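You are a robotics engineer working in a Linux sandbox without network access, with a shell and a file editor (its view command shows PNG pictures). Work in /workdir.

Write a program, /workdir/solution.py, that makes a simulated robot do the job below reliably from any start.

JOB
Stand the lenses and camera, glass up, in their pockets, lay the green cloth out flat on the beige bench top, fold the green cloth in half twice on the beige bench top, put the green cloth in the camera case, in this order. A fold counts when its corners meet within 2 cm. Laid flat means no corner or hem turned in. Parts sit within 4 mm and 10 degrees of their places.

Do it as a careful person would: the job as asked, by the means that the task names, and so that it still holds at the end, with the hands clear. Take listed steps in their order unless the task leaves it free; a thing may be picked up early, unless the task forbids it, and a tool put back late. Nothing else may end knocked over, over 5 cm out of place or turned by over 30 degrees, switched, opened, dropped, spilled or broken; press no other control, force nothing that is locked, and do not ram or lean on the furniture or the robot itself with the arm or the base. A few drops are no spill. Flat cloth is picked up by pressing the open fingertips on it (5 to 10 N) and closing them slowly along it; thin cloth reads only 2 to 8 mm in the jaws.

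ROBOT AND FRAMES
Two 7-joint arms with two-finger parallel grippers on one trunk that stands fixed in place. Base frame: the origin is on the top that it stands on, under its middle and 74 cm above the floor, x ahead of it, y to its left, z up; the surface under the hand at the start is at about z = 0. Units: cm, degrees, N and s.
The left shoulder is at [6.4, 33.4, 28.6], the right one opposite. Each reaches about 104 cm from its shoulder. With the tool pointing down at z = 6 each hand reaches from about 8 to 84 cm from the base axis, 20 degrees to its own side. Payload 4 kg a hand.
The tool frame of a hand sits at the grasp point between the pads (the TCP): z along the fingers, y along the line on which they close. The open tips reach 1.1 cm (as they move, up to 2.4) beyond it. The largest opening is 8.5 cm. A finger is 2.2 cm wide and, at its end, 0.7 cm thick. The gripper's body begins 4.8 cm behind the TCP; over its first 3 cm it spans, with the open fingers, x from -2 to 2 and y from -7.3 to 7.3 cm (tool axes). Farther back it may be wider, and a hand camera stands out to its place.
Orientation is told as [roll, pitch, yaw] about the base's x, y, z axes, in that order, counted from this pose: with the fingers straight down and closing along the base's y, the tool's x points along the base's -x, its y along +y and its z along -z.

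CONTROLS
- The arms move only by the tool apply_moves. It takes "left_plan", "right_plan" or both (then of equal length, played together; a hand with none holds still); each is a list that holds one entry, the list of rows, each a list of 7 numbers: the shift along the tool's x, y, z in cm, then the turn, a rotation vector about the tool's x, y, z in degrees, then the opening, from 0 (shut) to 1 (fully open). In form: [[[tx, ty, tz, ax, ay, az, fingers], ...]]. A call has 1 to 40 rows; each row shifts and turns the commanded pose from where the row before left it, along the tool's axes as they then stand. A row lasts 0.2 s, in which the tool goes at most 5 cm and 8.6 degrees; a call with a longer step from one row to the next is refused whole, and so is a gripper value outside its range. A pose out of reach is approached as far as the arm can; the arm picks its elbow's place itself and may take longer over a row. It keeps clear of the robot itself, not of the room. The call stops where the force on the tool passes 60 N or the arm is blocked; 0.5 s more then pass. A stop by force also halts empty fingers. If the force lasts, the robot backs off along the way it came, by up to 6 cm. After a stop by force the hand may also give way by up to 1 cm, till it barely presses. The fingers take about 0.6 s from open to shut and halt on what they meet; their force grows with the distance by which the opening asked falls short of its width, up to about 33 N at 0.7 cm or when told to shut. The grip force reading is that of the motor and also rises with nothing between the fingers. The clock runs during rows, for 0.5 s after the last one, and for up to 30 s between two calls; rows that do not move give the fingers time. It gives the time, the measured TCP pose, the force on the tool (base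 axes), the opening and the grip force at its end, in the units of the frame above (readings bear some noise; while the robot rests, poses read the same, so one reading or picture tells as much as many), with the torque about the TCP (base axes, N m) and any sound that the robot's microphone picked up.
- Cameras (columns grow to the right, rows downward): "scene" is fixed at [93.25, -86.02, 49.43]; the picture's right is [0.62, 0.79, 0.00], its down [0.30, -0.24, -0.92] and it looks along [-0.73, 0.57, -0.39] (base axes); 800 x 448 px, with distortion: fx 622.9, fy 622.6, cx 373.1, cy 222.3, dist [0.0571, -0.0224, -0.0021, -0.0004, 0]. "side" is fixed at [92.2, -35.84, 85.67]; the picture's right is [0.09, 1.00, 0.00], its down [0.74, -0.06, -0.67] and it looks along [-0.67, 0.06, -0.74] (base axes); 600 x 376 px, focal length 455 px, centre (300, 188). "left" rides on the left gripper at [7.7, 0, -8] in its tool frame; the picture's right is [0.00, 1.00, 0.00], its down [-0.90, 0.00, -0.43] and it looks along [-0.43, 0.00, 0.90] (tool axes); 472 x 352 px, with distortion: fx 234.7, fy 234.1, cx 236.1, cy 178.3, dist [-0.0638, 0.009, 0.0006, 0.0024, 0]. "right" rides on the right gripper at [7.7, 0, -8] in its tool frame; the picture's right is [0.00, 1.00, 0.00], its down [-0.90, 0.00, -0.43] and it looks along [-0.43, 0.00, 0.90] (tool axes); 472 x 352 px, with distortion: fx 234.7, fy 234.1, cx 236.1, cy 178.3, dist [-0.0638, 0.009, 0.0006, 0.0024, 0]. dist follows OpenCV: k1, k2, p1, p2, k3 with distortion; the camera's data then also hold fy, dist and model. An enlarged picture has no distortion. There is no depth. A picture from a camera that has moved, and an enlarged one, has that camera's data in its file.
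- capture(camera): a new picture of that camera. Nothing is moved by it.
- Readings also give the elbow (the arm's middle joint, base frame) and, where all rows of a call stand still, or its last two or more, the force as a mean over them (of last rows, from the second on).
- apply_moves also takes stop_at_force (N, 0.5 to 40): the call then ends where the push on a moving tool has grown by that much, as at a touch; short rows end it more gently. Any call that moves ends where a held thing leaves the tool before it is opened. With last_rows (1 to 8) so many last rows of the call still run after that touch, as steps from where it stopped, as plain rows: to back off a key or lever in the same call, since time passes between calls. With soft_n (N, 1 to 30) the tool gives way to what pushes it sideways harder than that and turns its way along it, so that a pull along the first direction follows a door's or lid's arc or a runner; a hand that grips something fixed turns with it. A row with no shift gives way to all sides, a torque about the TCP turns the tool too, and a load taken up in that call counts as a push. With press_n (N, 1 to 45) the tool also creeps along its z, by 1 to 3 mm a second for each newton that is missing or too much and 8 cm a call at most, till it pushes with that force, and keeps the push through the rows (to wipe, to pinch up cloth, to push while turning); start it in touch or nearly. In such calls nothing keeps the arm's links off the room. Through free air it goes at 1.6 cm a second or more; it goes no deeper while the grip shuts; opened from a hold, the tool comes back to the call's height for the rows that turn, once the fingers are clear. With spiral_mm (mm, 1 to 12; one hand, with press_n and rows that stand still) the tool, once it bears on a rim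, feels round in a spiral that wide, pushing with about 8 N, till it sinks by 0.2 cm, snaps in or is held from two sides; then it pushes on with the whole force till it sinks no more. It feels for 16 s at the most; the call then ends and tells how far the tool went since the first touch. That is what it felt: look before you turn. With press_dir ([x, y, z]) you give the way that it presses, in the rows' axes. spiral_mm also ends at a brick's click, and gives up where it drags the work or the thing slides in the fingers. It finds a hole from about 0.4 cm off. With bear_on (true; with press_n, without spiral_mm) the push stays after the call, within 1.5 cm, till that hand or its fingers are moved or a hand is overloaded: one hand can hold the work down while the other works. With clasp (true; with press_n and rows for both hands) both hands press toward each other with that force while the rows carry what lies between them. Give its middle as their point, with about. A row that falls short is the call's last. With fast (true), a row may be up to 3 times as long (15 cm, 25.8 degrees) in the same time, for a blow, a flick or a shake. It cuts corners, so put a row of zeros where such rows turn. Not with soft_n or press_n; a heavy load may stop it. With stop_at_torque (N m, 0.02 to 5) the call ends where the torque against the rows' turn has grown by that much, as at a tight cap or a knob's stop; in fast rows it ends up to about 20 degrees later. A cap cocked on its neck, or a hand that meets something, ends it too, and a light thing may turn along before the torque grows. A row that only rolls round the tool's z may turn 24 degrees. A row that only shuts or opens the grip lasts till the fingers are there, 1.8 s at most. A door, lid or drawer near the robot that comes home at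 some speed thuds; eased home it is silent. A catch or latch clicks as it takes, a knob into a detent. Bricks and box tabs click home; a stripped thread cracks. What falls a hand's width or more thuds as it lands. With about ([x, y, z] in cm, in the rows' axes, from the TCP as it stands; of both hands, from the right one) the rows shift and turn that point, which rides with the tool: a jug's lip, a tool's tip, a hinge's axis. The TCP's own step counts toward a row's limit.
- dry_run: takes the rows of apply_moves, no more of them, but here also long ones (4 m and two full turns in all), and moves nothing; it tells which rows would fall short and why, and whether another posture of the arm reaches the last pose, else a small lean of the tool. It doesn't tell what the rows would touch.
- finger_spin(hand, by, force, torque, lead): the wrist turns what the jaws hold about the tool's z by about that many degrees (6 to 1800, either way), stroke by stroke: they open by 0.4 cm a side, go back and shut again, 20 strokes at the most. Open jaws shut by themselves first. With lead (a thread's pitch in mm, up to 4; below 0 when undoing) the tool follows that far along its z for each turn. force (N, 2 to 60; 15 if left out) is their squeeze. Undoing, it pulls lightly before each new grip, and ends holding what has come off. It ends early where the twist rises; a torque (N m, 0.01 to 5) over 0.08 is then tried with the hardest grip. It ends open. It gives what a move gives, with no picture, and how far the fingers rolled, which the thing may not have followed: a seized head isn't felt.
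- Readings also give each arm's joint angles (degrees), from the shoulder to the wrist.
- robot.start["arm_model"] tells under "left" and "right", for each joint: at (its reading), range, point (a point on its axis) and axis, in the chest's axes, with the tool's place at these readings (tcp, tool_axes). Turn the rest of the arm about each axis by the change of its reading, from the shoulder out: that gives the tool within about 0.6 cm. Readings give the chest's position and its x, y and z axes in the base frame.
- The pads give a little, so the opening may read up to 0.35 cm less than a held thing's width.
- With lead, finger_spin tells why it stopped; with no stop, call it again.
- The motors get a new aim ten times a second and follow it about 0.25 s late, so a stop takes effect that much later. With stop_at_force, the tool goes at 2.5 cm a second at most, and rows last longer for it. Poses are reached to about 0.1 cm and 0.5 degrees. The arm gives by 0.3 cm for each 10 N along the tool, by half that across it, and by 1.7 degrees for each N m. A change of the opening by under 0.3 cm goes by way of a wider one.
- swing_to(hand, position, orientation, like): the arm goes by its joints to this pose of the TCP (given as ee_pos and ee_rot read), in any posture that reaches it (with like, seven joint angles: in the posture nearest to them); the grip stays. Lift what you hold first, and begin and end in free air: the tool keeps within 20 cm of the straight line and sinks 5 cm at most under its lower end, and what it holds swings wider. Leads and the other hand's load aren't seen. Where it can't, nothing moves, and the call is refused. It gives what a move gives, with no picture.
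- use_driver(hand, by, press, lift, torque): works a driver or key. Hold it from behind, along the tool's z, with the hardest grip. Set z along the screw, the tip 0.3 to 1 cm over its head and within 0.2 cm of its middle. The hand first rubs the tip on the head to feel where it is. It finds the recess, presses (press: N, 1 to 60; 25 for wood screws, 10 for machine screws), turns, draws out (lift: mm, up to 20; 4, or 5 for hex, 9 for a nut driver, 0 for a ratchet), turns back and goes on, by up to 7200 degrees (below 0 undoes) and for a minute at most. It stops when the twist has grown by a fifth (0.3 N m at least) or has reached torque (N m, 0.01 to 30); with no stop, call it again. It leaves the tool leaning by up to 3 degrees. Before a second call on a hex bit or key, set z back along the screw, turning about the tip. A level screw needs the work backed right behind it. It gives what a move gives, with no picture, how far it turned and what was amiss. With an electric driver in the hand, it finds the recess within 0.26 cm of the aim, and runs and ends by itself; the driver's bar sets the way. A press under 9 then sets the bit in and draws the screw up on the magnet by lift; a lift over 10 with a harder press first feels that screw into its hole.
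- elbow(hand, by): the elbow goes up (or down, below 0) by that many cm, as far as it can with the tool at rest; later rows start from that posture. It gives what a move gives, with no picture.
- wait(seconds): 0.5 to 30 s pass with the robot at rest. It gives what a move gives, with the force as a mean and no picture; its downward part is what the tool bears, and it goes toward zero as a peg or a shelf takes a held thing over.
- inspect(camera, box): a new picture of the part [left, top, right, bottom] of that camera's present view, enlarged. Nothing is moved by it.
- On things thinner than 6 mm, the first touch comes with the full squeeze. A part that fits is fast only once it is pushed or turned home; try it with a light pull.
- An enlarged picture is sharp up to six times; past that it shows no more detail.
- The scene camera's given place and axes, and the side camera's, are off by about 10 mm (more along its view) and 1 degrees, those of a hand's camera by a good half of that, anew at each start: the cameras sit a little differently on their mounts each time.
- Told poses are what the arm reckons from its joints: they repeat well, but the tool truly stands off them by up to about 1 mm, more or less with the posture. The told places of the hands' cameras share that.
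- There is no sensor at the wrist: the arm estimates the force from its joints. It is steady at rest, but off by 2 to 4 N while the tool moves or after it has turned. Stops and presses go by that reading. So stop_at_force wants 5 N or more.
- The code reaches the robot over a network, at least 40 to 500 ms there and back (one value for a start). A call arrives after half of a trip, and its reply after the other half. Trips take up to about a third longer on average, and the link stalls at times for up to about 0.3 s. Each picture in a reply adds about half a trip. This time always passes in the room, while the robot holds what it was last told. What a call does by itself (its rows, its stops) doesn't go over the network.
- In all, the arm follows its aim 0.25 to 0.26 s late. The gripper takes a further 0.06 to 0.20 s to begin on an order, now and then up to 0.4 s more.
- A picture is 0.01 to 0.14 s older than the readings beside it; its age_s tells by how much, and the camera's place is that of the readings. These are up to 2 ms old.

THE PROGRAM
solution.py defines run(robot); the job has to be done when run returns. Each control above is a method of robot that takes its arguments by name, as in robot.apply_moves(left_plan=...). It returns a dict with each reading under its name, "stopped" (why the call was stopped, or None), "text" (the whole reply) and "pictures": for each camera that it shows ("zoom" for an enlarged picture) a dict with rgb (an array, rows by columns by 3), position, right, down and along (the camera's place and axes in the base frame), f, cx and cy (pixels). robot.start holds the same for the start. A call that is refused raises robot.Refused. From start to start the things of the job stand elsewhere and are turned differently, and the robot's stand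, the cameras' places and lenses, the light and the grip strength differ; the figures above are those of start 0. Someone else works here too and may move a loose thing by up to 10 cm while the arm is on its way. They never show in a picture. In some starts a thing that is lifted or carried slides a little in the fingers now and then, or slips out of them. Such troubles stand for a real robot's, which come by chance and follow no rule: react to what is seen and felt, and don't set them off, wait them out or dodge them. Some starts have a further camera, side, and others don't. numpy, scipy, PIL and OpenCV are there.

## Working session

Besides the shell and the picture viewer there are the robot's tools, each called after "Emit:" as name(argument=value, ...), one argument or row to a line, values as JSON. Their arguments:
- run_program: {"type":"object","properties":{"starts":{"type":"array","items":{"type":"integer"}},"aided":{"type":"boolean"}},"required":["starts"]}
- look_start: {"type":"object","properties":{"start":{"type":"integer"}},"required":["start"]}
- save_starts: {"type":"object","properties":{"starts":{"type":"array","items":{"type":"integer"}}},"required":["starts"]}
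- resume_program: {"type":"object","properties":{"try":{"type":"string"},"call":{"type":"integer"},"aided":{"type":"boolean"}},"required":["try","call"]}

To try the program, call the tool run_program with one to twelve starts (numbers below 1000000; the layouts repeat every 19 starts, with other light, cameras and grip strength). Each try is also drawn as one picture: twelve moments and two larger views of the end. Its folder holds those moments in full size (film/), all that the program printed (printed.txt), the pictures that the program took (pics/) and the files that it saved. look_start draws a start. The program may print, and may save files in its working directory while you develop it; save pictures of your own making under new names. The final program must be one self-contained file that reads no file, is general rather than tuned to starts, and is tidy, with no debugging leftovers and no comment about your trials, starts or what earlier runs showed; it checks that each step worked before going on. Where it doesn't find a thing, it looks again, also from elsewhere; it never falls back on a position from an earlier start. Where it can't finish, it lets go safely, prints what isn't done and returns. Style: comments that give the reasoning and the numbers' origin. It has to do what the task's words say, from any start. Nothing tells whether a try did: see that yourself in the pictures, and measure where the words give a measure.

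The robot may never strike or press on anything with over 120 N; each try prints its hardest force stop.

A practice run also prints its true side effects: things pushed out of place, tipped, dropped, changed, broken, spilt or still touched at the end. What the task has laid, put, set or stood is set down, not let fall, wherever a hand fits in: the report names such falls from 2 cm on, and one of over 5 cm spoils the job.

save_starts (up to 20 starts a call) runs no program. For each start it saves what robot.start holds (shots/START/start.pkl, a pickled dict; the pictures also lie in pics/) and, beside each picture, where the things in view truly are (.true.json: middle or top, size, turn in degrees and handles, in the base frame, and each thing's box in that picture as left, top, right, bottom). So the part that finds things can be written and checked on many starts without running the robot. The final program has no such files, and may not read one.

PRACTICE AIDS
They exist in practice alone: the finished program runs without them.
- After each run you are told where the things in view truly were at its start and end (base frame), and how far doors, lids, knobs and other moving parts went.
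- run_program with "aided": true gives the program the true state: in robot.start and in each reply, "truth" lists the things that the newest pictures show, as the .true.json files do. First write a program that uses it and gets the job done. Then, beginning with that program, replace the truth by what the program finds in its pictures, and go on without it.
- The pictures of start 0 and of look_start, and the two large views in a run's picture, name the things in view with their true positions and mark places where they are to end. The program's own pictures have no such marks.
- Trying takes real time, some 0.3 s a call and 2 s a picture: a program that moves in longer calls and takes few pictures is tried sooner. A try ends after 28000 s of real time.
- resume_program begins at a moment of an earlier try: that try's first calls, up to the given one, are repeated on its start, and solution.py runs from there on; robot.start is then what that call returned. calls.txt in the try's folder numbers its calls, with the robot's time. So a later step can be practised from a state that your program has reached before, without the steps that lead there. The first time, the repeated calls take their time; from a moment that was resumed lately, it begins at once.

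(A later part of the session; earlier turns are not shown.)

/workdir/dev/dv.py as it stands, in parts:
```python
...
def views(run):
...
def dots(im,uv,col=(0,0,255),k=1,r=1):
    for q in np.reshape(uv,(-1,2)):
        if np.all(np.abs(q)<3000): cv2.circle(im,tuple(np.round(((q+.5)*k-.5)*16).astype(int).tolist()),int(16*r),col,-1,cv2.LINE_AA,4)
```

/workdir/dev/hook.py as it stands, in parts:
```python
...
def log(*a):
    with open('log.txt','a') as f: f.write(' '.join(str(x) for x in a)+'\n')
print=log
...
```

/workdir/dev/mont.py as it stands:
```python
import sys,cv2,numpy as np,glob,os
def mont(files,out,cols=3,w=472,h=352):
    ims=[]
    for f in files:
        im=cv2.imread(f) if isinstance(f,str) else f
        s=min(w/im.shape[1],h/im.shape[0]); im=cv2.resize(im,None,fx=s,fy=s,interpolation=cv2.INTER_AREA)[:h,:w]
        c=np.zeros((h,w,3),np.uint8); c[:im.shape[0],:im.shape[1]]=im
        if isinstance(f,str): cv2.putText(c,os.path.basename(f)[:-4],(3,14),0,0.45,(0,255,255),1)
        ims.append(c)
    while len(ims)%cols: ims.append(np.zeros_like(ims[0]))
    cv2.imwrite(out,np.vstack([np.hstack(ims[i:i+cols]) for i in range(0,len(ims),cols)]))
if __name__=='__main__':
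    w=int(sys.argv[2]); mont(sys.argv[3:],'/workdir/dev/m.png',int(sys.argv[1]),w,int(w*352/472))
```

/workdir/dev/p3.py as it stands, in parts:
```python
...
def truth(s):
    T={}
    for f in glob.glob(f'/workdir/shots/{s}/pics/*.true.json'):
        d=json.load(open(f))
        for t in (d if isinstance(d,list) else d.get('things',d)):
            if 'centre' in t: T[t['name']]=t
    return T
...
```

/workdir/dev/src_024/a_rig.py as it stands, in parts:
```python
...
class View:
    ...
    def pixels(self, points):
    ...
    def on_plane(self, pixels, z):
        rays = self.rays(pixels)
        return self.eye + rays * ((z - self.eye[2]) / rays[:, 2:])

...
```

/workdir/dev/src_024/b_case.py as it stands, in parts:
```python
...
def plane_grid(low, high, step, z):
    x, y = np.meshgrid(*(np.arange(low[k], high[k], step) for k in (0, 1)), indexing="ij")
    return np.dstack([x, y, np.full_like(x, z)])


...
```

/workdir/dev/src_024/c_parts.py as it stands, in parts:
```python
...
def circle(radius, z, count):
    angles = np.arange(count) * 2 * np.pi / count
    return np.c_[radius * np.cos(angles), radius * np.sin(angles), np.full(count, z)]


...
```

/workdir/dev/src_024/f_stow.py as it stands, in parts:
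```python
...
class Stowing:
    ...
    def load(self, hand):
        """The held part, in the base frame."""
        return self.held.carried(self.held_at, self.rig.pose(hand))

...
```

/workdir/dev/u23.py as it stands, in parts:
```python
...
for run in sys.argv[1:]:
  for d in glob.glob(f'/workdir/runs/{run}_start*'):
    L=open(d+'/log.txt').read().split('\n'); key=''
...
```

```bash
cd /workdir/runs; ls -d 024*; cd 024_start152; ls | grep -v '^v[0-9]'; sed -n '100,112p' calls.txt | cut -c1-300; python3 -c "
import pickle,glob
s=pickle.load(open(sorted(glob.glob('/workdir/shots/*/start.pkl'))[0],'rb'))
m=s['arm_model']['right']
print(m if not isinstance(m,dict) else {k:v for k,v in m.items()})
"; grep -o 'r \[[^]]*\] F[^e]*el\[[^]]*\]' log.txt | awk 'NR>25 && NR<75' | cut -c1-100
```

```text
024_start143
024_start144
024_start145
024_start146
024_start147
024_start148
024_start149
024_start150
024_start151
024_start152
024_start155
024_start161
calls.txt
film
film.png
log.txt
pics
printed.txt
solution.py
views.pkl
100 266.8 s apply_moves
101 268.5 s apply_moves
102 270.3 s apply_moves
103 277.4 s apply_moves
104 278.8 s apply_moves
105 283.1 s apply_moves
106 286.6 s apply_moves
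107 286.6 s capture
108 291.0 s apply_moves
109 291.9 s elbow
110 296.1 s apply_moves
111 297.7 s apply_moves
112 299.4 s apply_moves
{'at': [42.98, 24.41, 85.6, 97.94, -24.68, 80.91, -133.74], 'range': [[-175.0, 175.0], [-126.0, 126.0], [-175.0, 175.0], [2.0, 145.0], [-175.0, 175.0], [-117.0, 117.0], [-175.0, 175.0]], 'point': [[6.0, -33.0, -12.83], [6.37, -33.39, 0.0], [13.16, -27.93, 19.16], [19.91, -21.57, 38.06], [34.52, -36.03, 34.52], [41.76, -43.58, 32.85], [41.78, -43.58, 16.11]], 'axis': [[0.0, 0.0, 1.0], [-0.6818, 0.7316, 0.0], [-0.3024, -0.2818, -0.9106], [0.6119, 0.6751, -0.4121], [-0.6821, 0.7142, 0.1572], [0.7232, 0.6906, 0.0003], [-0.0008, 0.0004, 1.0]], 'slides': [False, False, False, False, False, False, False], 'tcp': [41.8, -43.58, 1.9], 'tool_axes': [[-1.0, 0.001, -0.0008], [0.001, 1.0, -0.0004], [0.0008, -0.0004, -1.0]]}
r [ 52.69 -41.1    1.35] F[-2. -0.  6.] w8.08 g3 el[ 35. -42.  58.]
r [ 52.63 -41.02   4.96] F[ 0. -0.  1.] w8.00 g0 el[ 32. -42.  60.]
r [ 44.2  -41.09  24.06] F[-0. -1. -0.] w8.48 g0 el[  9. -36.  71.]
r [ 58.27 -41.1    6.77] F[ 1.  0. -0.] w8.48 g0 el[ 43. -37.  48.]
r [ 59.19 -41.2    3.24] F[ 1. -0.  0.] w0.16 g44 el[ 46. -37.  42.]
r [ 61.97 -52.74  39.54] F[ 1.  1. -2.] w0.16 g44 el[ 31. -42.  61.]
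r [ 62.06 -55.27  39.52] F[-1.  4.  1.] w0.16 g44 el[ 31. -43.  61.]
r [ 22.1  -54.04   4.15] F[-1.  4.  1.] w0.16 g44 el[ 18. -51.  65.]
r [ 17.26 -54.44  10.52] F[-0.  0.  3.] w4.03 g0 el[ 11. -46.  68.]
r [ 41.67 -45.26  36.85] F[-2. -1.  2.] w8.48 g0 el[ 11. -38.  70.]
r [ 25.4  -43.97   7.7 ] F[-2. -1.  1.] w0.56 g0 el[ 20. -44.  66.]
r [ 25.4  -44.05   3.4 ] F[-1. -1.  2.] w0.56 g0 el[ 25. -47.  64.]
r [ 25.45 -44.05   2.7 ] F[-0. -0.  6.] w0.56 g0 el[ 26. -47.  63.]
r [ 40.98 -59.13   2.52] F[ 1. -2.  8.] w0.45 g0 el[ 23. -57.  59.]
r [ 40.74 -59.07   9.15] F[-0. -0.  2.] w0.45 g0 el[ 19. -55.  62.]
r [ 34.55 -49.51  37.3 ] F[ 0. -1.  2.] w8.51 g0 el[  5. -31.  71.]
r [ 25.11 -53.66   7.83] F[-1. -0.  2.] w0.61 g0 el[ 13. -50.  66.]
r [ 25.1  -53.43   3.47] F[-1. -0. -1.] w0.61 g0 el[ 17. -53.  64.]
r [ 25.15 -53.41   2.61] F[-1.  1.  8.] w0.56 g0 el[ 18. -53.  63.]
r [ 40.99 -59.04   2.56] F[ 1. -1.  7.] w0.61 g0 el[ 21. -59.  58.]
r [ 40.84 -59.05   9.27] F[ 0. -2.  2.] w0.61 g0 el[ 18. -57.  61.]
r [ 34.78 -49.49  37.32] F[-2. -2.  1.] w8.51 g0 el[  6. -31.  71.]
r [ 25.51 -52.73   7.76] F[-2. -0.  0.] w0.48 g0 el[ 13. -51.  66.]
r [ 25.63 -52.78   3.51] F[-1. -1.  2.] w0.48 g0 el[ 17. -54.  64.]
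r [ 25.61 -52.83   2.59] F[-2. -2.  7.] w0.48 g0 el[ 18. -54.  63.]
r [ 41.11 -59.02   2.52] F[1. 0. 9.] w0.48 g0 el[ 20. -61.  57.]
r [ 40.88 -58.99   9.11] F[-2. -0.  2.] w0.48 g0 el[ 17. -59.  60.]
r [ 34.61 -49.42  37.18] F[-1. -2.  1.] w8.51 g0 el[  8. -28.  70.]
r [ 28.34 -52.49   7.79] F[-1. -0.  0.] w0.45 g0 el[ 37. -29.  57.]
r [ 28.34 -52.49   7.81] F[-1. -0.  0.] w0.45 g0 el[ 37. -29.  57.]
r [ 28.38 -52.66   3.49] F[-1. -1.  1.] w0.45 g0 el[ 43. -29.  48.]
r [ 28.4  -52.68   2.59] F[-2. -1.  4.] w0.45 g0 el[ 44. -29.  47.]
r [ 29.14 -53.82   2.94] F[-0. -2.  2.] w0.45 g0 el[ 46. -29.  40.]
r [ 29.12 -53.71   6.41] F[-0. -0.  1.] w0.45 g0 el[ 44. -28.  45.]
r [ 29.14 -56.53  12.5 ] F[-1. -1.  2.] w4.03 g0 el[ 41. -29.  52.]
r [ 34.54 -49.38  37.18] F[-1. -1.  2.] w8.48 g0 el[ 18. -22.  67.]
r [ 34.54 -49.38  37.17] F[-0. -2.  2.] w8.48 g0 el[  9. -27.  70.]
r [ 54.09 -58.81  11.94] F[-1. -1.  0.] w3.55 g0 el[ 46. -29.  40.]
r [ 38.04 -49.83  37.27] F[-1. -1.  2.] w8.51 g0 el[ 26. -21.  64.]
r [ 38.07 -49.81  37.28] F[-1. -1.  2.] w8.51 g0 el[ 11. -29.  70.]
r [ 54.49 -58.65  12.3 ] F[-2. -0.  2.] w3.65 g0 el[ 46. -29.  42.]
r [ 37.84 -49.81  37.2 ] F[-3. -1.  3.] w8.48 g0 el[ 25. -21.  64.]
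r [ 37.87 -49.83  37.18] F[-1. -1.  2.] w8.48 g0 el[ 11. -29.  70.]
r [ 36.16 -58.85  14.32] F[-1. -1.  3.] w3.23 g0 el[ 42. -29.  50.]
r [ 38.   -49.78  37.29] F[-1. -1.  2.] w8.51 g0 el[ 26. -21.  64.]
r [ 38.   -49.8   37.33] F[ 1. -1.  2.] w8.51 g0 el[ 11. -29.  70.]
r [ 28.41 -54.31   7.82] F[-1. -1.  3.] w0.56 g0 el[ 42. -29.  51.]
r [ 28.43 -54.31   7.83] F[-1. -1.  3.] w0.56 g0 el[ 42. -29.  51.]
r [ 28.5  -54.24   5.67] F[-0. -1.  2.] w0.56 g0 el[ 45. -29.  44.]
```

```bash
cd /workdir/runs/024_start161; grep -n "" log.txt | sed -n '/^[0-9]*:stretched/,+50p' | head -56 | cut -c1-250; python3 -c "
import pickle,glob
s=pickle.load(open(sorted(glob.glob('/workdir/shots/*/start.pkl'))[0],'rb')); print(list(s))"
```

```text
67:stretched 40.074361513859245
68:   #55 137s/454 apply l [ 29.32 -19.2    4.07] F[ 3. -2. -3.] w0.20 g24 el[21.  4. 55.] r [ 29.16 -58.38   4.26] F[0. 1. 1.] w0.20 g24 el[ 27. -44.  63.] 
69:   #56 140s/470 apply r [ 26.67 -58.42  10.07] F[ 1. -1.  1.] w4.00 g0 el[ 22. -40.  67.] 
70:   #57 141s/479 apply l [ 36.34 -18.15   5.9 ] F[ 2. -4. -4.] w0.20 g24 el[30. 15. 58.] 
71:   #58 145s/491 apply r [ 42.21 -37.63  28.09] F[-2. -1.  1.] w8.48 g0 el[  4. -34.  71.] 
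72:   view 19 right #59
73:apex Tip(place=array([ 51.88, -38.09,   0.  ]), inward=np.float64(178.00833974939601), angle=np.float64(110.48890650159774)) 24.77640361438266
74:take {'right': Pinch(spot=array([ 44.45, -37.58,   0.  ]), way=266.1785559096295, opening=8.0, at_edge=False, drop=0.0, route=())} 1.566103649455418 [(array([ 0., -0.,  0.]), 176.1785559096295)]
75:   #60 148s/506 apply r [ 44.42 -37.55   6.23] F[-1. -1.  1.] w8.00 g0 el[ 29. -31.  64.] 
76:   view 20 right #61
77:shift_in [ 0.  0. -0.] 0.79999995 231.85
78:   #62 150s/514 apply r [ 44.45 -37.53   2.  ] F[-0.  0.  1.] w8.00 g0 el[ 32. -32.  61.] 
79:   #63 152s/521 apply r [ 44.56 -37.57   1.38] F[-3.  0.  8.] w8.12 g2 el[ 33. -32.  61.] 
80:   #64 154s/532 apply r [ 52.59 -37.97   1.33] F[-5.  0. 12.] w8.20 g4 el[ 36. -32.  58.] 
81:   #65 155s/537 apply r [ 52.76 -38.09   3.67] F[-1.  1.  2.] w8.00 g0 el[ 35. -31.  59.] stopped in row 2 (right hand): the held thing left the tool; the commanded pose is now the measured one
82:   #66 159s/548 apply r [ 44.13 -38.1   23.84] F[ 1. -0.  1.] w8.48 g0 el[  9. -33.  71.] 
83:   view 21 right #67
84:beyond 1.6314455753602815 1.4741618452010172
85:take {'right': Pinch(spot=array([ 51.33, -36.44,   0.  ]), way=270, opening=8.0, at_edge=False, drop=0.0, route=())} 1.208340847662417 [(array([ 0., -0.,  0.]), 180.0)]
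86:   #68 161s/559 apply r [ 51.39 -36.37   6.29] F[-1.  1.  1.] w8.00 g0 el[ 32. -30.  61.] 
87:   view 22 right #69
88:shift_in [ 0.  0. -0.] 0.84999996 231.15
89:   #70 163s/566 apply r [ 51.26 -36.45   1.96] F[-1. -0.  2.] w8.00 g0 el[ 35. -30.  59.] 
90:   #71 165s/574 apply r [ 51.39 -36.37   1.35] F[0. 0. 9.] w8.16 g3 el[ 35. -31.  59.] 
91:   #72 167s/581 apply r [ 52.51 -37.73   1.35] F[-4.  3. 11.] w8.16 g6 el[ 36. -32.  58.] 
92:   #73 168s/586 apply r [ 52.65 -38.1    3.15] F[-3. -1.  3.] w8.32 g0 el[ 35. -32.  59.] stopped in row 2 (right hand): the held thing left the tool; the commanded pose is now the measured one
93:   #74 171s/598 apply r [ 44.22 -38.09  23.95] F[-0. -0.  0.] w8.52 g0 el[  9. -33.  71.] 
94:   view 23 right #75
95:beyond 1.6790088892966324 1.4566306881979614
96:take {'right': Pinch(spot=array([ 51.38, -36.18,   0.  ]), way=270, opening=8.0, at_edge=False, drop=0.0, route=())} 1.2067853665952426 [(array([ 0., -0.,  0.]), 180.0)]
97:   #76 174s/607 apply r [ 51.46 -36.01   6.18] F[-1.  0.  2.] w8.04 g0 el[ 32. -30.  61.] 
98:   view 24 right #77
99:shift_in [ 0.  0. -0.] 0.71999997 230.95000000000002
100:   #78 176s/613 apply r [ 51.43 -36.23   2.09] F[-1. -0. -1.] w8.04 g0 el[ 35. -31.  59.] 
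101:   #79 178s/619 apply r [ 51.43 -36.26   1.36] F[0. 0. 6.] w8.12 g3 el[ 35. -31.  59.] 
102:   #80 179s/625 apply r [ 52.51 -37.86   1.32] F[-3.  4.  7.] w8.20 g4 el[ 36. -32.  58.] 
103:   #81 180s/629 apply r [ 52.77 -38.12   3.27] F[ 2. -0.  2.] w8.04 g0 el[ 35. -32.  59.] stopped in row 2 (right hand): the held thing left the tool; the commanded pose is now the measured one
104:   #82 183s/642 apply r [ 44.09 -38.14  23.9 ] F[ 0. -1.  1.] w8.52 g0 el[  9. -33.  71.] 
105:   view 25 right #83
106:beyond 1.5612203713815447 1.3640253813022056
107:Looking again: the corner doesn't come to hang over the edge.
108:   #84 185s/649 apply r [ 44.11 -48.12  29.8 ] F[-0.  2.  1.] w4.04 g0 el[  9. -34.  71.] 
109:   #85 189s/677 apply l [ 25.91 -26.06   5.11] F[ 3. -3. -4.] w0.20 g24 el[23.  7. 57.] 
110:   #86 192s/690 apply l [ 22.94 -25.98  11.93] F[ 2. -5. -5.] w4.00 g0 el[19. 10. 61.] 
111:   #87 196s/695 apply l [40.05 15.01 29.9 ] F[ 3. -3. -4.] w8.48 g0 el[15. 32. 70.] 
112:   #88 200s/699 apply r [ 38.15 -24.75  36.83] F[-0. -0. -1.] w8.52 g0 el[  7. -33.  71.] 
113:   view 26 right #89
114:CLOTH [[23.5, -32.3, 2.9], [37.6, -18.6, 0.4], [37.7, -43.8, 4.4], [33.3, -25.7, 0.1]] 4.4 0.31 
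115:SURVEY shake_out -> 0 miss 25.5 area 399 gaps [0.05 2.25 3.39 0.77] sides [22.11 33.07 24.65  9.11] wav 3.98 [[38.6, -20.1], [17.2, -25.4], [37.5, -51.5], [43.7, -27.6]]
116:take {'right': Pinch(spot=array([ 35.65, -45.6 ,   0.  ]), way=np.float64(71.543093169649), opening=4.4, at_edge=True, drop=0.13, route=())} 1.8139177277780256 [(array([ 1.61, -0.54,  0.  ]), 161.543093169649)]
117:   #90 204s/705 apply r [ 34.74 -47.71   7.12] F[-1.  0. -1.] w4.40 g0 el[ 24. -39.  66.] 
144:stretched 39.929947990900125
145:   #110 255s/945 apply l [ 29.32 -18.96   4.25] F[ 3. -3. -3.] w0.24 g24 el[22.  4. 55.] r [ 29.24 -58.26   4.24] F[-1. -0.  1.] w0.28 g21 el[ 23. -48.  64.] 
146:   #111 258s/955 apply r [ 26.74 -58.34  10.05] F[-0. -0. -0.] w3.96 g0 el[ 18. -44.  68.] 
147:   #112 260s/962 apply l [ 36.23 -17.95   6.02] F[ 2. -3. -4.] w0.24 g24 el[31. 15. 58.] 
148:   #113 263s/974 apply r [ 42.14 -37.58  28.06] F[-0. -1.  1.] w8.52 g0 el[  4. -33.  71.] 
['stopped', 'text', 'clock', 'left_ee_pos', 'left_ee_rot', 'left_force', 'left_wrist_torque', 'left_width', 'left_gripper_force', 'left_joint angles', 'left_elbow', 'right_ee_pos', 'right_ee_rot', 'right_force', 'right_wrist_torque', 'right_width', 'right_gripper_force', 'right_joint angles', 'right_elbow', 'chest position', 'chest axes', 'pictures', 'arm_model']
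```

```bash
cd /workdir/runs/024_start161; python3 -c "
import cv2,numpy as np
im=[cv2.imread('v%03d.png'%n) for n in (19,20,21,22,23,25)]
cv2.imwrite('/workdir/dev/m.png',np.vstack([np.hstack(im[:3]),np.hstack(im[3:])]))"; python3 - <<'E'
import pickle,numpy as np
f=open('views.pkl','rb')
while 1:
    try: v=pickle.load(f)
    except EOFError: break
    if 19<=v['n']<=25: print(v['n'],v['truth']['green cloth']['own_corners'],v['truth']['green cloth']['top_z'])
E
```

```text
19 [[36.1, -19.1, 3.3], [51.9, -38.1, 0.4], [31.1, -55.9, 3.5], [41.2, -42.0, 0.1]] 4.8
20 [[36.1, -19.1, 3.3], [51.9, -38.1, 0.4], [31.1, -55.9, 3.5], [41.2, -42.0, 0.1]] 4.8
21 [[36.0, -19.1, 3.3], [58.7, -36.0, 0.4], [38.5, -55.6, 4.3], [46.3, -42.4, 0.1]] 4.6
22 [[36.0, -19.1, 3.3], [58.7, -36.0, 0.4], [38.5, -55.6, 4.3], [46.3, -42.4, 0.1]] 4.6
23 [[36.0, -19.1, 3.3], [58.6, -35.7, 0.4], [39.0, -55.4, 4.2], [46.5, -42.3, 0.1]] 4.6
24 [[36.0, -19.1, 3.2], [58.6, -35.7, 0.4], [39.0, -55.4, 4.2], [46.5, -42.3, 0.1]] 4.6
25 [[36.0, -19.1, 3.2], [58.5, -35.7, 0.4], [39.1, -55.4, 4.2], [46.5, -42.2, 0.1]] 4.6
```

View /workdir/dev/m.png

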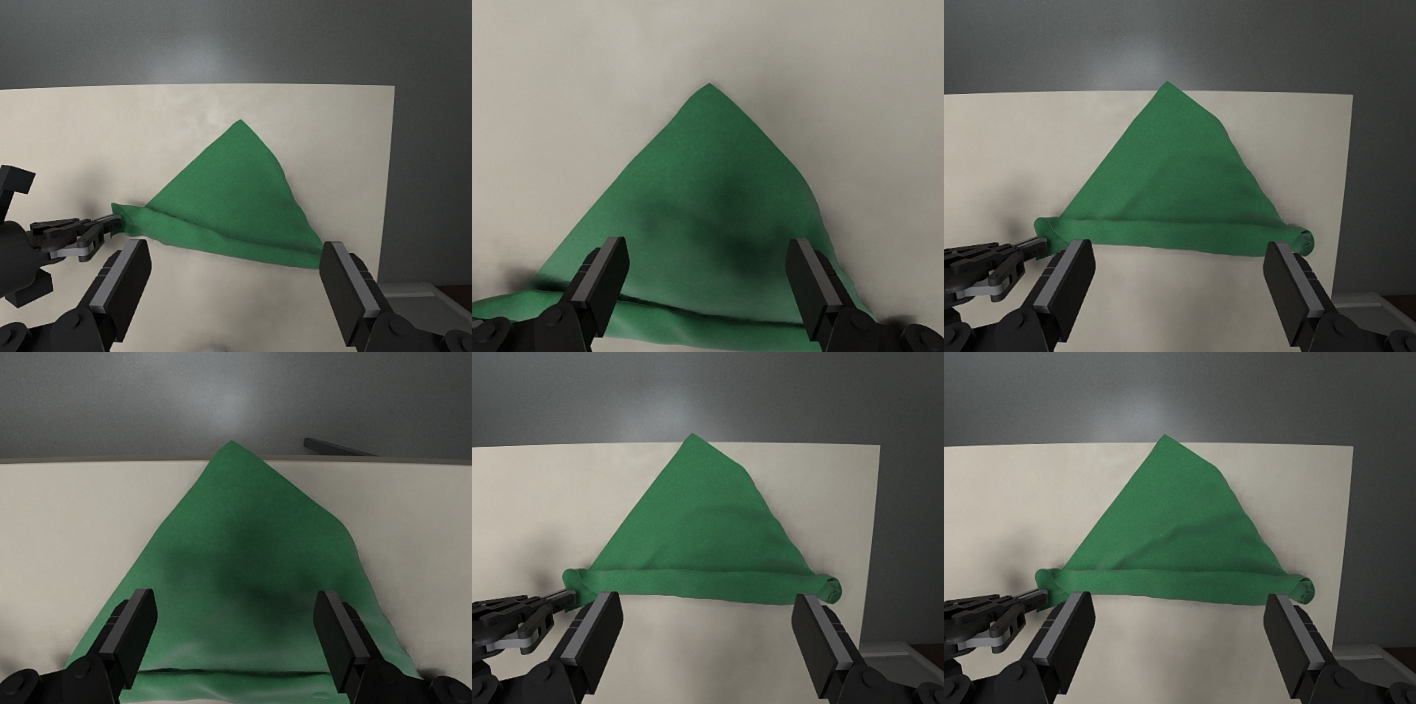

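```bash
cd /workdir/runs; for s in 145 151; do echo == $s; grep -n "" 024_start$s/log.txt | sed -n '/^[0-9]*:BELOW/,+16p' | head -18 | cut -c1-250; done; cat ../dev/u24.py
```

```text
== 145
176:BELOW [ 54.08 -20.41   0.  ] [ 53.56 -32.92   0.  ]
177:   #126 325s/1115 apply l [ 54.16 -19.95   4.17] F[-2. -1. -2.] w0.32 g20 el[37. 10. 45.] r [ 54.49 -33.86   3.58] F[1. 2. 1.] w0.21 g32 el[ 43. -40.  48.] 
178:HELD quarter [[54.07, -20.47, 1.82], [53.51, -32.89, 1.61]]
179:   view 36 right #127
180:CLOTH [[53.8, -34.3, 3.4], [55.5, -35.2, 0.2], [55.5, -35.5, 0.1], [54.0, -34.3, 3.8]] 3.8 0.26 
181:   #128 328s/1138 apply l [ 57.14 -19.86   9.99] F[-1. -4. -3.] w3.99 g0 el[37. 10. 45.] 
182:   #129 331s/1152 apply r [ 57.09 -36.7   10.38] F[-0. -1.  0.] w2.52 g0 el[ 40. -41.  52.] 
183:   #130 335s/1156 apply l [39.93 14.98 29.91] F[-1. -0. -3.] w8.50 g0 el[14. 30. 70.] 
184:   #131 341s/1162 apply r [ 41.44 -26.72  20.09] F[ 0. -2.  3.] w8.50 g0 el[ 10. -34.  70.] 
185:   view 37 right #132
186:CLOTH [[55.2, -35.0, 0.3], [55.5, -35.1, 0.2], [55.5, -35.5, 0.1], [55.3, -35.2, 0.8]] 1.9 0.26 
187:SURVEY quarter -> 0 miss 0.8 area 323 gaps [0.28 0.25 0.24 0.24] sides [18.6  17.78 17.94 18.  ] wav 0.22 [[40.5, -15.3], [38.0, -33.7], [55.6, -35.6], [58.3, -17.9]]
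188:take {'right': Pinch(spot=array([ 45.62, -20.29,   0.  ]), way=np.float64(350.5946896113679), opening=3.2, at_edge=False, drop=0.0, route=())} 1.3473314568798038 [(array([ 0., -0.,  0.]), -99.40531038863209)]
189:   #133 346s/1170 apply r [ 45.59 -20.28   7.26] F[-1.  0.  2.] w3.15 g0 el[ 32. -37.  61.] 
190:   #134 348s/1171 elbow r [ 45.63 -20.29   7.27] F[-0.  1.  1.] w3.15 g0 el[ 30. -31.  63.] 
191:   view 38 right #135
192:shift_in [ 0.  0. -0.] 1.61 197.3
== 151
207:BELOW [ 51.95 -21.7    0.  ] [ 53.7 -34.8   0. ]
208:   #148 352s/1259 apply l [ 52.11 -21.18   4.17] F[-2. -0.  1.] w0.16 g29 el[37.  9. 44.] r [ 54.71 -35.84   3.54] F[-1.  0. -2.] w0.20 g29 el[ 44. -38.  47.] 
209:HELD quarter [[51.89, -21.69, 1.83], [53.73, -34.85, 1.58]]
210:   view 37 right #149
211:CLOTH [[54.6, -35.8, 3.3], [56.8, -36.6, 0.9], [57.0, -36.8, 0.1], [54.6, -36.3, 3.9]] 3.9 0.26 
212:   #150 355s/1274 apply l [ 55.17 -21.19  10.16] F[-1.  1.  0.] w3.98 g0 el[37.  9. 43.] 
213:   #151 358s/1284 apply r [ 57.22 -38.61  10.23] F[-0.  1. -3.] w2.54 g0 el[ 41. -39.  51.] 
214:   #152 362s/1288 apply l [39.86 14.94 30.11] F[-1. -0. -0.] w8.50 g0 el[14. 30. 70.] 
215:   #153 367s/1293 apply r [ 40.53 -28.18  19.96] F[-0.  0. -2.] w8.50 g0 el[  8. -33.  71.] 
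216:   view 38 right #154
217:CLOTH [[55.9, -36.5, 0.4], [56.8, -36.6, 0.7], [56.9, -36.8, 0.1], [56.0, -37.1, 0.6]] 2.1 0.26 
218:SURVEY quarter -> 3 miss 1.1 area 331 gaps [0.18 0.19 0.62 0.23] sides [18.58 18.   18.4  18.15] wav 0.52 [[37.9, -20.2], [39.1, -38.8], [57.1, -37.4], [56.0, -19.0]]
219:   #155 370s/1296 apply l [27.02 21.63 20.76] F[-1.  1.  1.] w8.50 g0 el[ 7. 33. 71.] 
220:   view 39 left #156
221:case [36.41 21.04 -0.27] 1.0
222:   #157 375s/1301 apply l [33.16 71.04 35.95] F[-2. -0.  0.] w8.50 g0 el[21. 42. 67.] 
223:take {'right': Pinch(spot=array([ 48.67, -29.54,   0.  ]), way=227.9698246796458, opening=8.0, at_edge=False, drop=0.0, route=())} 1.3490447250445037 [(array([ 0., -0.,  0.]), 137.9698246796458)]
# given views: u24.py RUN start:n,n,n ... ; true corners in red
from dv import *
ims=[]
for a in sys.argv[2:]:
    s,ns=a.split(':'); V=views(f'{sys.argv[1]}_start{s}')
    for n in ns.split(','):
        v=V[int(n)]; im=v.rgb[:,:,::-1].copy(); S=472/im.shape[1]; im=cv2.resize(im,(472,352))
        t=v.truth.get('green cloth') if hasattr(v,'truth') else None
        if t: dots(im,v.pixels(np.array(t['own_corners']))*S,(0,0,255),r=2)
        cv2.putText(im,f'{s}:{n}',(5,20),0,.7,(0,0,255),2); ims.append(im)
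mont(ims,'/workdir/dev/m.png',4,390,290)
```

```bash
cd /workdir/dev; python3 u24.py 024 145:34,35,36,37 151:35,36,37,38; for s in 145 151; do grep -B8 -m1 '^BELOW' ../runs/024_start$s/log.txt | cut -c1-200; done; python3 u26.py 023; cat u26.py
```

```text
   #122 313s/1038 apply l [ 61.69 -20.02  39.03] F[-2. -2. -3.] w0.32 g20 el[30. 15. 58.] r [ 62.23 -34.48  39.25] F[0. 2. 1.] w0.21 g31 el[ 31. -41.  62.] 
   #123 322s/1097 apply l [ 45.56 -20.6   10.3 ] F[-0. -3. -2.] w0.32 g20 el[32. 11. 53.] r [ 46.33 -34.63   9.91] F[-1.  2.  4.] w0.21 g32 el[ 37. -40.  56.] 
   view 34 left #124
corner left [ 55.32 -17.58   0.  ]
CLOTH [[45.6, -35.0, 9.7], [55.5, -34.7, 0.2], [55.6, -35.0, 0.1], [45.9, -35.1, 10.1]] 10.1 0.28 
   view 35 right #125
corner right [ 55.43 -34.7    0.  ]
CLOTH [[45.6, -35.0, 9.7], [55.5, -34.7, 0.2], [55.6, -35.0, 0.1], [45.8, -35.1, 10.1]] 10.1 0.28 
BELOW [ 54.08 -20.41   0.  ] [ 53.56 -32.92   0.  ]
   #144 341s/1193 apply l [ 61.58 -19.98  39.14] F[-1.  0. -1.] w0.16 g29 el[30. 16. 58.] r [ 62.33 -35.21  39.31] F[-0.  0. -3.] w0.20 g29 el[ 31. -39.  62.] 
   #145 350s/1243 apply l [ 45.55 -20.44  10.35] F[-2. -0.  1.] w0.16 g28 el[33. 11. 52.] r [ 46.17 -35.24  10.01] F[-0.  1. -2.] w0.20 g29 el[ 38. -36.  56.] 
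   view 35 left #146
corner left [ 55.58 -19.71   0.  ]
CLOTH [[46.0, -35.3, 9.8], [55.4, -36.9, 0.9], [55.6, -37.0, 0.1], [46.1, -35.7, 10.4]] 10.4 0.29 
   view 36 right #147
corner right [ 55.55 -36.6    0.  ]
CLOTH [[46.0, -35.3, 9.8], [55.4, -36.9, 0.9], [55.6, -37.0, 0.1], [46.1, -35.7, 10.4]] 10.4 0.29 
BELOW [ 51.95 -21.7    0.  ] [ 53.7 -34.8   0. ]
124 64 seen [ 55.3 -44. ] low [-0.2 -0.6  0.4] [-0.2 -0.2  1.1] tip [-2.5  1.3  1.6] held [-2.   0.   3.4] [-1.6 -0.2  4.1] | end low [-0.  -0.8  0.4] [ 0.3 -0.4  0.8] top [-0.9 -1.1  0.4] [-0.5 -1.5  0.5] 1.4
124 100 seen [ 56.  -42.3] low [ 0.2 -0.2  0.2] [-0.2 -0.5  0.3] tip [-2.6  1.4  1.6] held [-2.4  2.3  1.1] [-2.9  0.8  2. ] | end low [ 0.8 -0.4  0.2] [ 0.5 -0.7  0.3] top [-1.6  1.2  2.1] [-1.8 -0.5  1.2] 3.5
125 68 seen [ 55.2 -43. ] low [ 0.1 -0.3  0.5] [-0.6  0.6  1.4] tip [-2.6  1.3  1.6] held [-1.7  0.1  3.7] [-2.  -0.   3.6] | end low [ 0.4 -0.3  0.2] [0.  0.4 1. ] top [-0.4 -0.6  1. ] [-1.1 -0.5  0.9] 1.7
125 90 seen [ 55.7 -40.5] low [ 0.3 -0.2  0.1] [-0.3  0.1  0.9] tip [-2.6  1.2  1.6] held [-1.9 -0.1  3.4] [-2.5 -0.4  3.3] | end low [ 0.2 -0.4  0.1] [-0.2 -0.1  0.8] top [-0.4 -0.8  0.9] [-0.9 -0.8  0.7] 1.3
126 63 seen [ 54.2 -36. ] low [0.5 0.1 0.6] [-0.2 -0.2  0.9] tip [-2.4  1.5  1.6] held [-1.9  0.4  3.2] [-1.7  0.1  3.8] | end low [ 1.5 -0.5  0.6] [ 0.8 -0.6  0.9] top [2.5 0.2 0.6] [2.7 0.  0.8] 2.0
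126 85 seen [ 55.4 -37.1] low [ 0.  -0.2  0.1] [ 0.1 -0.1  0.5] tip [-2.5  1.4  1.6] held [-1.7  0.1  3.8] [-1.9 -0.1  4. ] | end low [ 0.4 -0.2  0.1] [ 0.5 -0.1  0.2] top [-0.5 -1.   0.2] [-0.7 -1.   0.3] 1.4
127 70 seen [ 55.3 -40.8] low [ 0.  -0.4  0.2] [ 0.4 -0.3  0.1] tip [-2.5  1.4  1.7] held [-2.1  0.8  2.6] [-2.   0.6  2.8] | end low [-0.1 -0.6  0.2] [ 0.4 -0.5  0.1] top [-1.1  0.6  0.7] [-0.9 -0.1  0.5] 2.0
127 108 seen [ 55.5 -39.2] low [ 0.  -0.2  0.4] [ 0.5 -0.3  0.1] tip [-2.7  1.1  1.6] held [-2.6  1.8  1.2] [-2.2  0.1  3. ] | end low [ 0.1 -0.3  0.4] [ 0.6 -0.4  0.1] top [-2.2  1.7  1.7] [-1.  -0.7  0.2] 3.8
128 70 seen [ 55.2 -35. ] low [-0.1 -0.1  0.5] [ 0.2 -0.4  0.4] tip [-2.4  1.3  1.7] held [-2.  -0.2  3.7] [-1.6 -0.2  4.1] | end low [ 0.  -0.3  0.2] [ 0.1 -0.7  0.1] top [-0.4 -1.   1.1] [-0.1 -1.   1.2] 1.2
129 95 seen [ 56.  -40.5] low [ 0.  -0.   0.2] [ 0.2 -0.4  0.1] tip [-2.6  1.   1.6] held [-1.8 -0.2  3.6] [-1.7 -0.5  4.2] | end low [ 0.4 -0.   0.1] [ 0.3 -0.4  0.1] top [-0.2 -1.1  0.2] [ 0.1 -1.2  0.3] 1.3
129 120 seen [ 55.4 -43.6] low [-0.3 -0.7  0.4] [ 0.1 -0.1  1. ] tip [-2.4  1.5  1.6] held [-2.2  0.2  3.1] [-1.9 -0.1  3.8] | end low [-0.1 -0.9  0.4] [ 0.3 -0.3  1. ] top [-1.  -0.9  0.4] [-0.4 -0.6  1.4] 1.6
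130 65 seen [ 55.6 -43.1] low [ 0.  -0.5  0.1] [ 0.  -0.2  0.7] tip [-2.5  1.3  1.6] held [-2.3  0.1  3.1] [-2.  -0.1  3.7] | end low [ 0.  -0.5  0.1] [ 0.  -0.2  0.6] top [-0.6 -0.4  0.6] [-0.5 -0.7  1.2] 1.2
135 63 seen [ 55.2 -43.5] low [ 0.3 -0.2  0.5] [-0.4 -0.6  0.7] tip [-2.4  1.4  1.7] held [-1.7  0.2  3.5] [-1.3  0.1  4.1] | end low [ 0.3 -0.5  0.5] [-0.3 -0.9  0.5] top [-0.6 -0.9  0.6] [-0.2 -1.   0.7] 1.0
136 76 seen [ 55.1 -32.2] low [ 0.3 -0.2  0.1] [ 0.  -0.2  0.4] tip [-2.7  1.3  1.6] held [-1.4  0.8  3.5] [-2.1 -0.3  3.8] | end low [ 0.3 -0.7  0.1] [ 0.2 -0.7  0.2] top [-0.2 -0.8  0.9] [-0.8 -1.8  0.8] 1.7
136 101 seen [ 55.  -34.9] low [ 0.1 -0.4  0.3] [ 0.  -0.1  1.2] tip [-2.6  1.4  1.7] held [-2.2  0.1  3.3] [-2.   0.1  3.6] | end low [ 0.2 -0.4  0.1] [ 0.4 -0.4  1. ] top [-0.5 -0.8  0.6] [-0.4 -0.5  0.6] 1.1
138 68 seen [ 55.3 -44.4] low [-0.2 -0.4  0.8] [0.9 1.8 0.1] tip [-2.3  1.6  1.6] held [-2.5  0.7  2.6] [-1.9  0.1  3.6] | end low [ 0.  -0.5  0.8] [1.  1.7 0.1] top [-1.7  0.4  1.6] [-0.4 -0.8  0.8] 3.4
138 90 seen [ 55.1 -44.2] low [0.4 0.1 0.9] [-0.8 -0.7  1. ] tip [-2.4  1.5  1.6] held [-1.9  0.4  3.3] [-1.3  0.1  4.2] | end low [ 0.9 -0.2  0.9] [-0.4 -0.9  1. ] top [-0.9 -0.7  0.9] [-0.2 -1.   1.4] 1.9
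139 74 seen [ 55.  -41.9] low [0.5 0.1 0.2] [-0.2 -0.6  0.1] tip [-2.6  1.3  1.7] held [-1.9  0.4  3.3] [-1.4 -0.   4.3] | end low [ 0.9 -0.3  0.1] [ 0.1 -0.9  0.1] top [-0.8 -0.7  0.4] [-0.2 -1.2  1.3] 1.9
139 106 seen [ 55.4 -41.6] low [ 0.1 -0.1  0.2] [-0.2 -0.6  0.1] tip [-2.6  1.2  1.6] held [-2.9  0.9  1.6] [-1.9 -0.2  3.8] | end low [ 0.4 -0.2  0.3] [ 0.1 -0.6  0.1] top [-2.   0.2  0.3] [-0.5 -0.8  1.6] 2.4
# fold-2 landing
import sys,re,glob,numpy as np
np.set_printoptions(precision=1,suppress=True,linewidth=200)
def K(m): return np.array(eval(m[6:m.index(']]')+2]))
for d in sorted(glob.glob(f'/workdir/runs/{sys.argv[1]}_start*')):
    L=open(d+'/log.txt').read().split('\n')
    for i,l in enumerate(L):
        if l.startswith('corner right'):
            c=np.array(l[l.index('[')+1:-1].split(),float); k0=K(L[i+1]); low=np.argsort(np.linalg.norm(k0-c,axis=1)); top=low[2:]; low=low[:2]
            try: h=next(j for j in range(i,i+30) if L[j].startswith('HELD')); s=next(j for j in range(i,len(L)) if L[j].startswith('SURVEY'))
            except: continue
            k1=K(next(m for m in L[h:] if m.startswith('CLOTH'))); k2=K(L[s-1]); tips=np.array(eval(L[h][13:]))
            print(d[-3:],L[i-1].split()[1],'seen',c[:2],'low',*(k0[low]-c),'tip',tips[1]-c,'held',*(k1[top]-c),'| end low',*(k2[low]-c),'top',*(k2[top]-c),L[s].split()[5])
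```

View /workdir/dev/m.png

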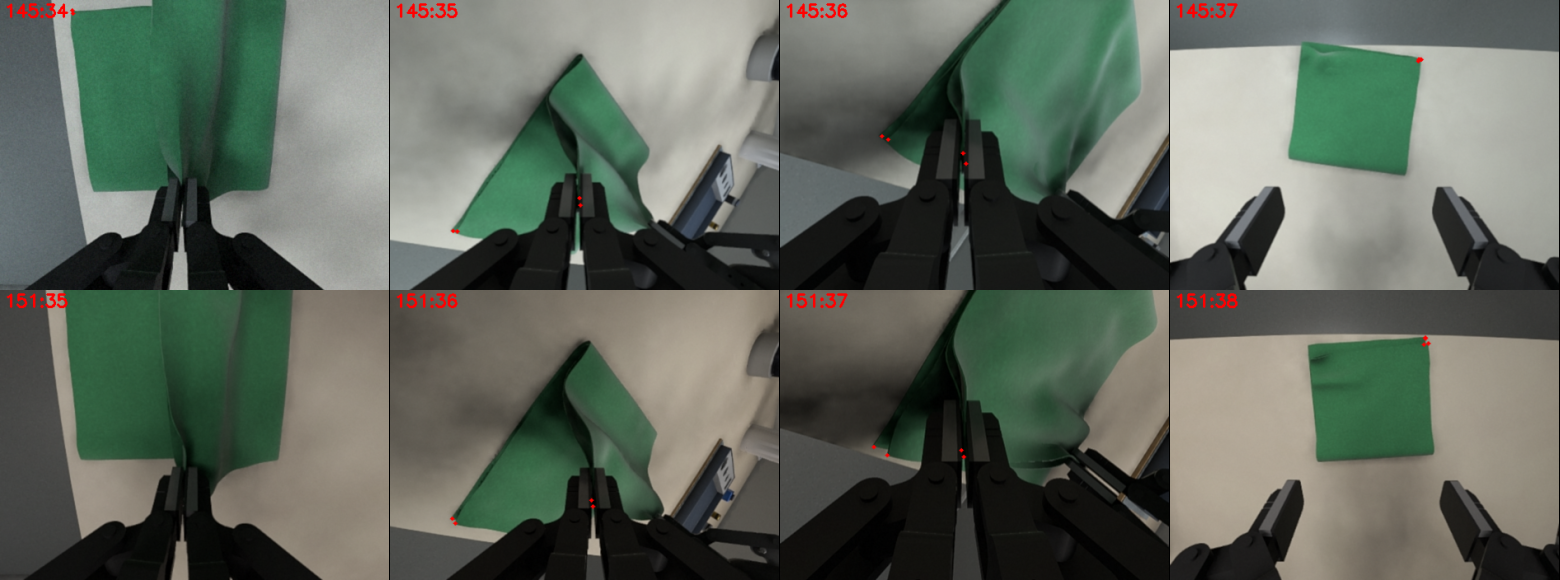

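```bash
cd /workdir/dev; cat dv.py | head -40; cat > u32.py <<'E'
# corner stacks after quarter, rectified from the pack approach view
from dv import *
import re
ims=[]
for run in sys.argv[1:]:
  for d in sorted(glob.glob(f'/workdir/runs/{run}_start*')):
    L=open(d+'/log.txt').read().split('\n'); V=None
    for i,l in enumerate(L):
        if l.startswith('SURVEY quarter -> 3'):
            V=V or views(d.split('/')[-1]); miss=float(l.split()[5])
            ns=[int(m.split()[1]) for m in L[i:i+25] if m.startswith('   view') and 'right' in m]
            if not ns: continue
            v=V[ns[0]]; k=np.array(v.truth['green cloth']['own_corners']); c=k.mean(0)
            g=plane_grid(c[:2]-(5.5,2.5),c[:2]+(2.5,5.5),0.035,0.6)[::-1,::-1]
            px=v.pixels(g).astype(np.float32); im=cv2.remap(v.rgb[:,:,::-1],px[...,0],px[...,1],cv2.INTER_CUBIC)
            m=np.median(im[150:,:80,1]); im=np.clip(im*(130./max(m,1)),0,255).astype(np.uint8).copy()
            for q in v.on_plane(v.pixels(k),0.6):
                cv2.circle(im,(int((c[1]+5.5-q[1])/.035),int((c[0]+2.5-q[0])/.035)),2,(0,0,255),-1)
            cv2.putText(im,f'{run[1:]}.{d.split("start")[1]} {miss}',(3,16),0,.5,(0,0,255),2); ims.append((miss,im))
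ims.sort(key=lambda a:a[0]); print(len(ims)); mont([a[1] for a in ims],'/workdir/dev/m.png',7,222,222)
E
python3 u32.py 022 023 024
```

```text
import sys,pickle,glob,os
sys.path.insert(0,'/workdir/dev')
for f in sorted(glob.glob('/workdir/src/*.py')): exec(compile(open(f).read(),f,'exec'))
from mont import mont
np.set_printoptions(precision=2,suppress=True,linewidth=200)
def views(run):
    run=glob.glob('/workdir/runs/'+run)[0]; out={}; M={h:np.zeros(6) for h in HANDS}
    with open(run+'/views.pkl','rb') as f:
        while 1:
            try: d=pickle.load(f)
            except EOFError: break
            d['pic']['rgb']=cv2.imread(run+'/v%03d.png'%d['n'])[:,:,::-1]
            M[d['hand']][:]=d['mount']
            v=View(d['pic'],M[d['hand']],d['pose'][d['hand']],d['width'][d['hand']]); v.d=d; v.n=d['n']; v.truth=d['truth']; out[d['n']]=v
    return out
S6=(3,4,6,7,8,9,10,13,15,16,17,18)
def cal6(s):
    V=views(f'006_start{s}'); cy=V[10].truth['camera case']['centre'][1]
    for ns,pv in (((18,19,21),20),((10,11,13),12)):
        vs=[V[n] for n in ns]; c,e=fit_case(vs,[find_strip(v,Case(36.5,cy,0)) for v in vs],[V[pv].mount],[V[pv]])
    return V,c,e
def ortho(v,c,half,s=10,z=0,img=None):
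    X,Y=np.meshgrid(np.arange(-half,half,1/s)+c[0],np.arange(-half,half,1/s)+c[1],indexing='ij')
    uv=v.pixels(np.dstack([X,Y,X*0+z])).astype(np.float32)
    return cv2.remap(v.rgb[:,:,::-1] if img is None else img,uv[...,0],uv[...,1],cv2.INTER_LINEAR)
def dots(im,uv,col=(0,0,255),k=1,r=1):
    for q in np.reshape(uv,(-1,2)):
        if np.all(np.abs(q)<3000): cv2.circle(im,tuple(np.round(((q+.5)*k-.5)*16).astype(int).tolist()),int(16*r),col,-1,cv2.LINE_AA,4)
25
```

View /workdir/dev/m.png

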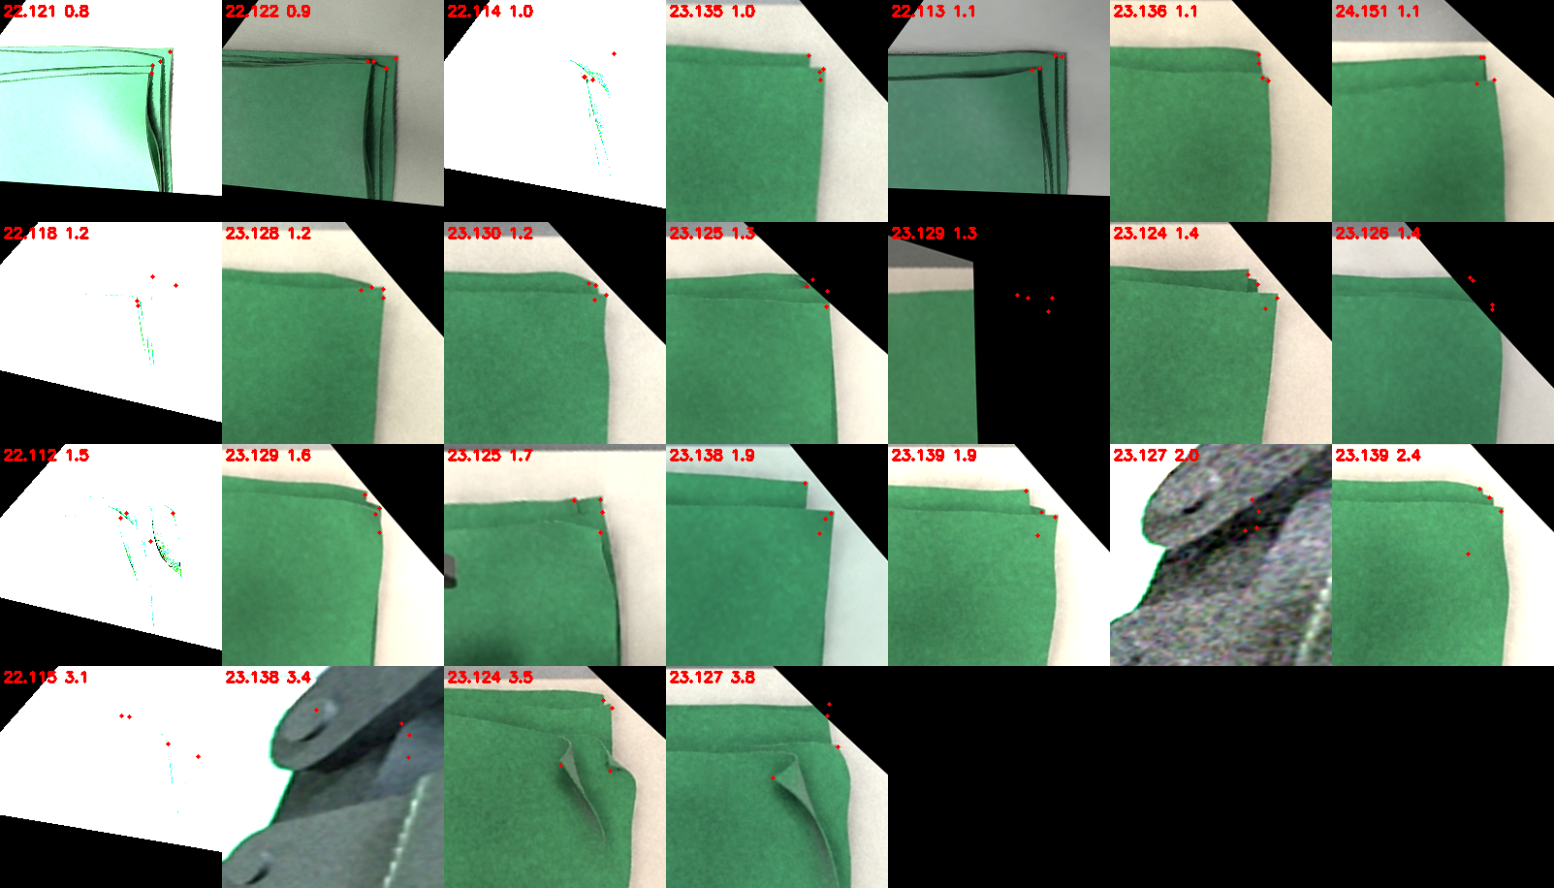

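```bash
cd /workdir/dev; grep -n "look_at" ../runs/022_start121/solution.py | tail -5 | cut -c1-260; cat > u33.py <<'E'
from dv import *
ims=[]
for d in sorted(glob.glob(f'/workdir/runs/022_start*')):
    L=open(d+'/log.txt').read().split('\n'); V=None
    for i,l in enumerate(L):
        if l.startswith('SURVEY quarter'):
            V=V or views(d.split('/')[-1]); miss=float(l.split()[5])
            ns=[int(m.split()[1]) for m in L[i:i+8] if m.startswith('   view') and 'right' in m]
            if not ns: continue
            v=V[ns[0]]; k=np.array(v.truth['green cloth']['own_corners'])
            im=v.rgb[:,:,::-1].copy(); dots(im,v.pixels(k),r=3); print(d[-3:],v.n,v.size,v.focal,v.eye-k.mean(0),miss)
            cv2.putText(im,f'{d.split("start")[1]} {miss}',(3,26),0,1,(0,0,255),2); ims.append((miss,im))
ims.sort(key=lambda a:a[0]); mont([a[1] for a in ims],'/workdir/dev/m.png',4,390,290)
E
python3 u33.py
```

```text
1121:    def look_at(self, hand, target, distance, slant=0.0, toward=0.0, twist=0.0, points=None):
1316:            views = [scene.look_at(hand, spot, 33, 24, toward, twist)
1732:            edge_x = front_edge(self.scene.look_at("right", spot, 44), spot[1])
1749:        return self.outline_in(self.scene.look_at(hand, middle, distance, twist=twist))
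2179:            self.scene.look_at('right',q,20,45,inward,points=q+circle(4.5,0,12)); zoom(self.rig,o.middle,15,tag='quarter')
112 35 [472 351] [1029.6 1029.6] [  9.42 -10.62  13.37] 1.5
113 36 [472 351] [919.8 919.8] [ 8.76 -9.16 13.44] 1.1
114 35 [472 351] [1042.6 1042.6] [10.17 -8.97 14.  ] 1.0
115 41 [472 351] [998.9 998.9] [  9.49 -11.67  13.89] 3.1
116 39 [472 351] [951.7 951.7] [  8.46 -12.69  12.83] 3.1
118 38 [472 351] [952.8 952.8] [ 8.86 -9.63 13.53] 1.2
121 35 [472 351] [961.9 961.9] [ 9.37 -9.41 14.12] 0.8
122 39 [472 351] [976.4 976.4] [ 9.07 -9.59 14.59] 0.9
```

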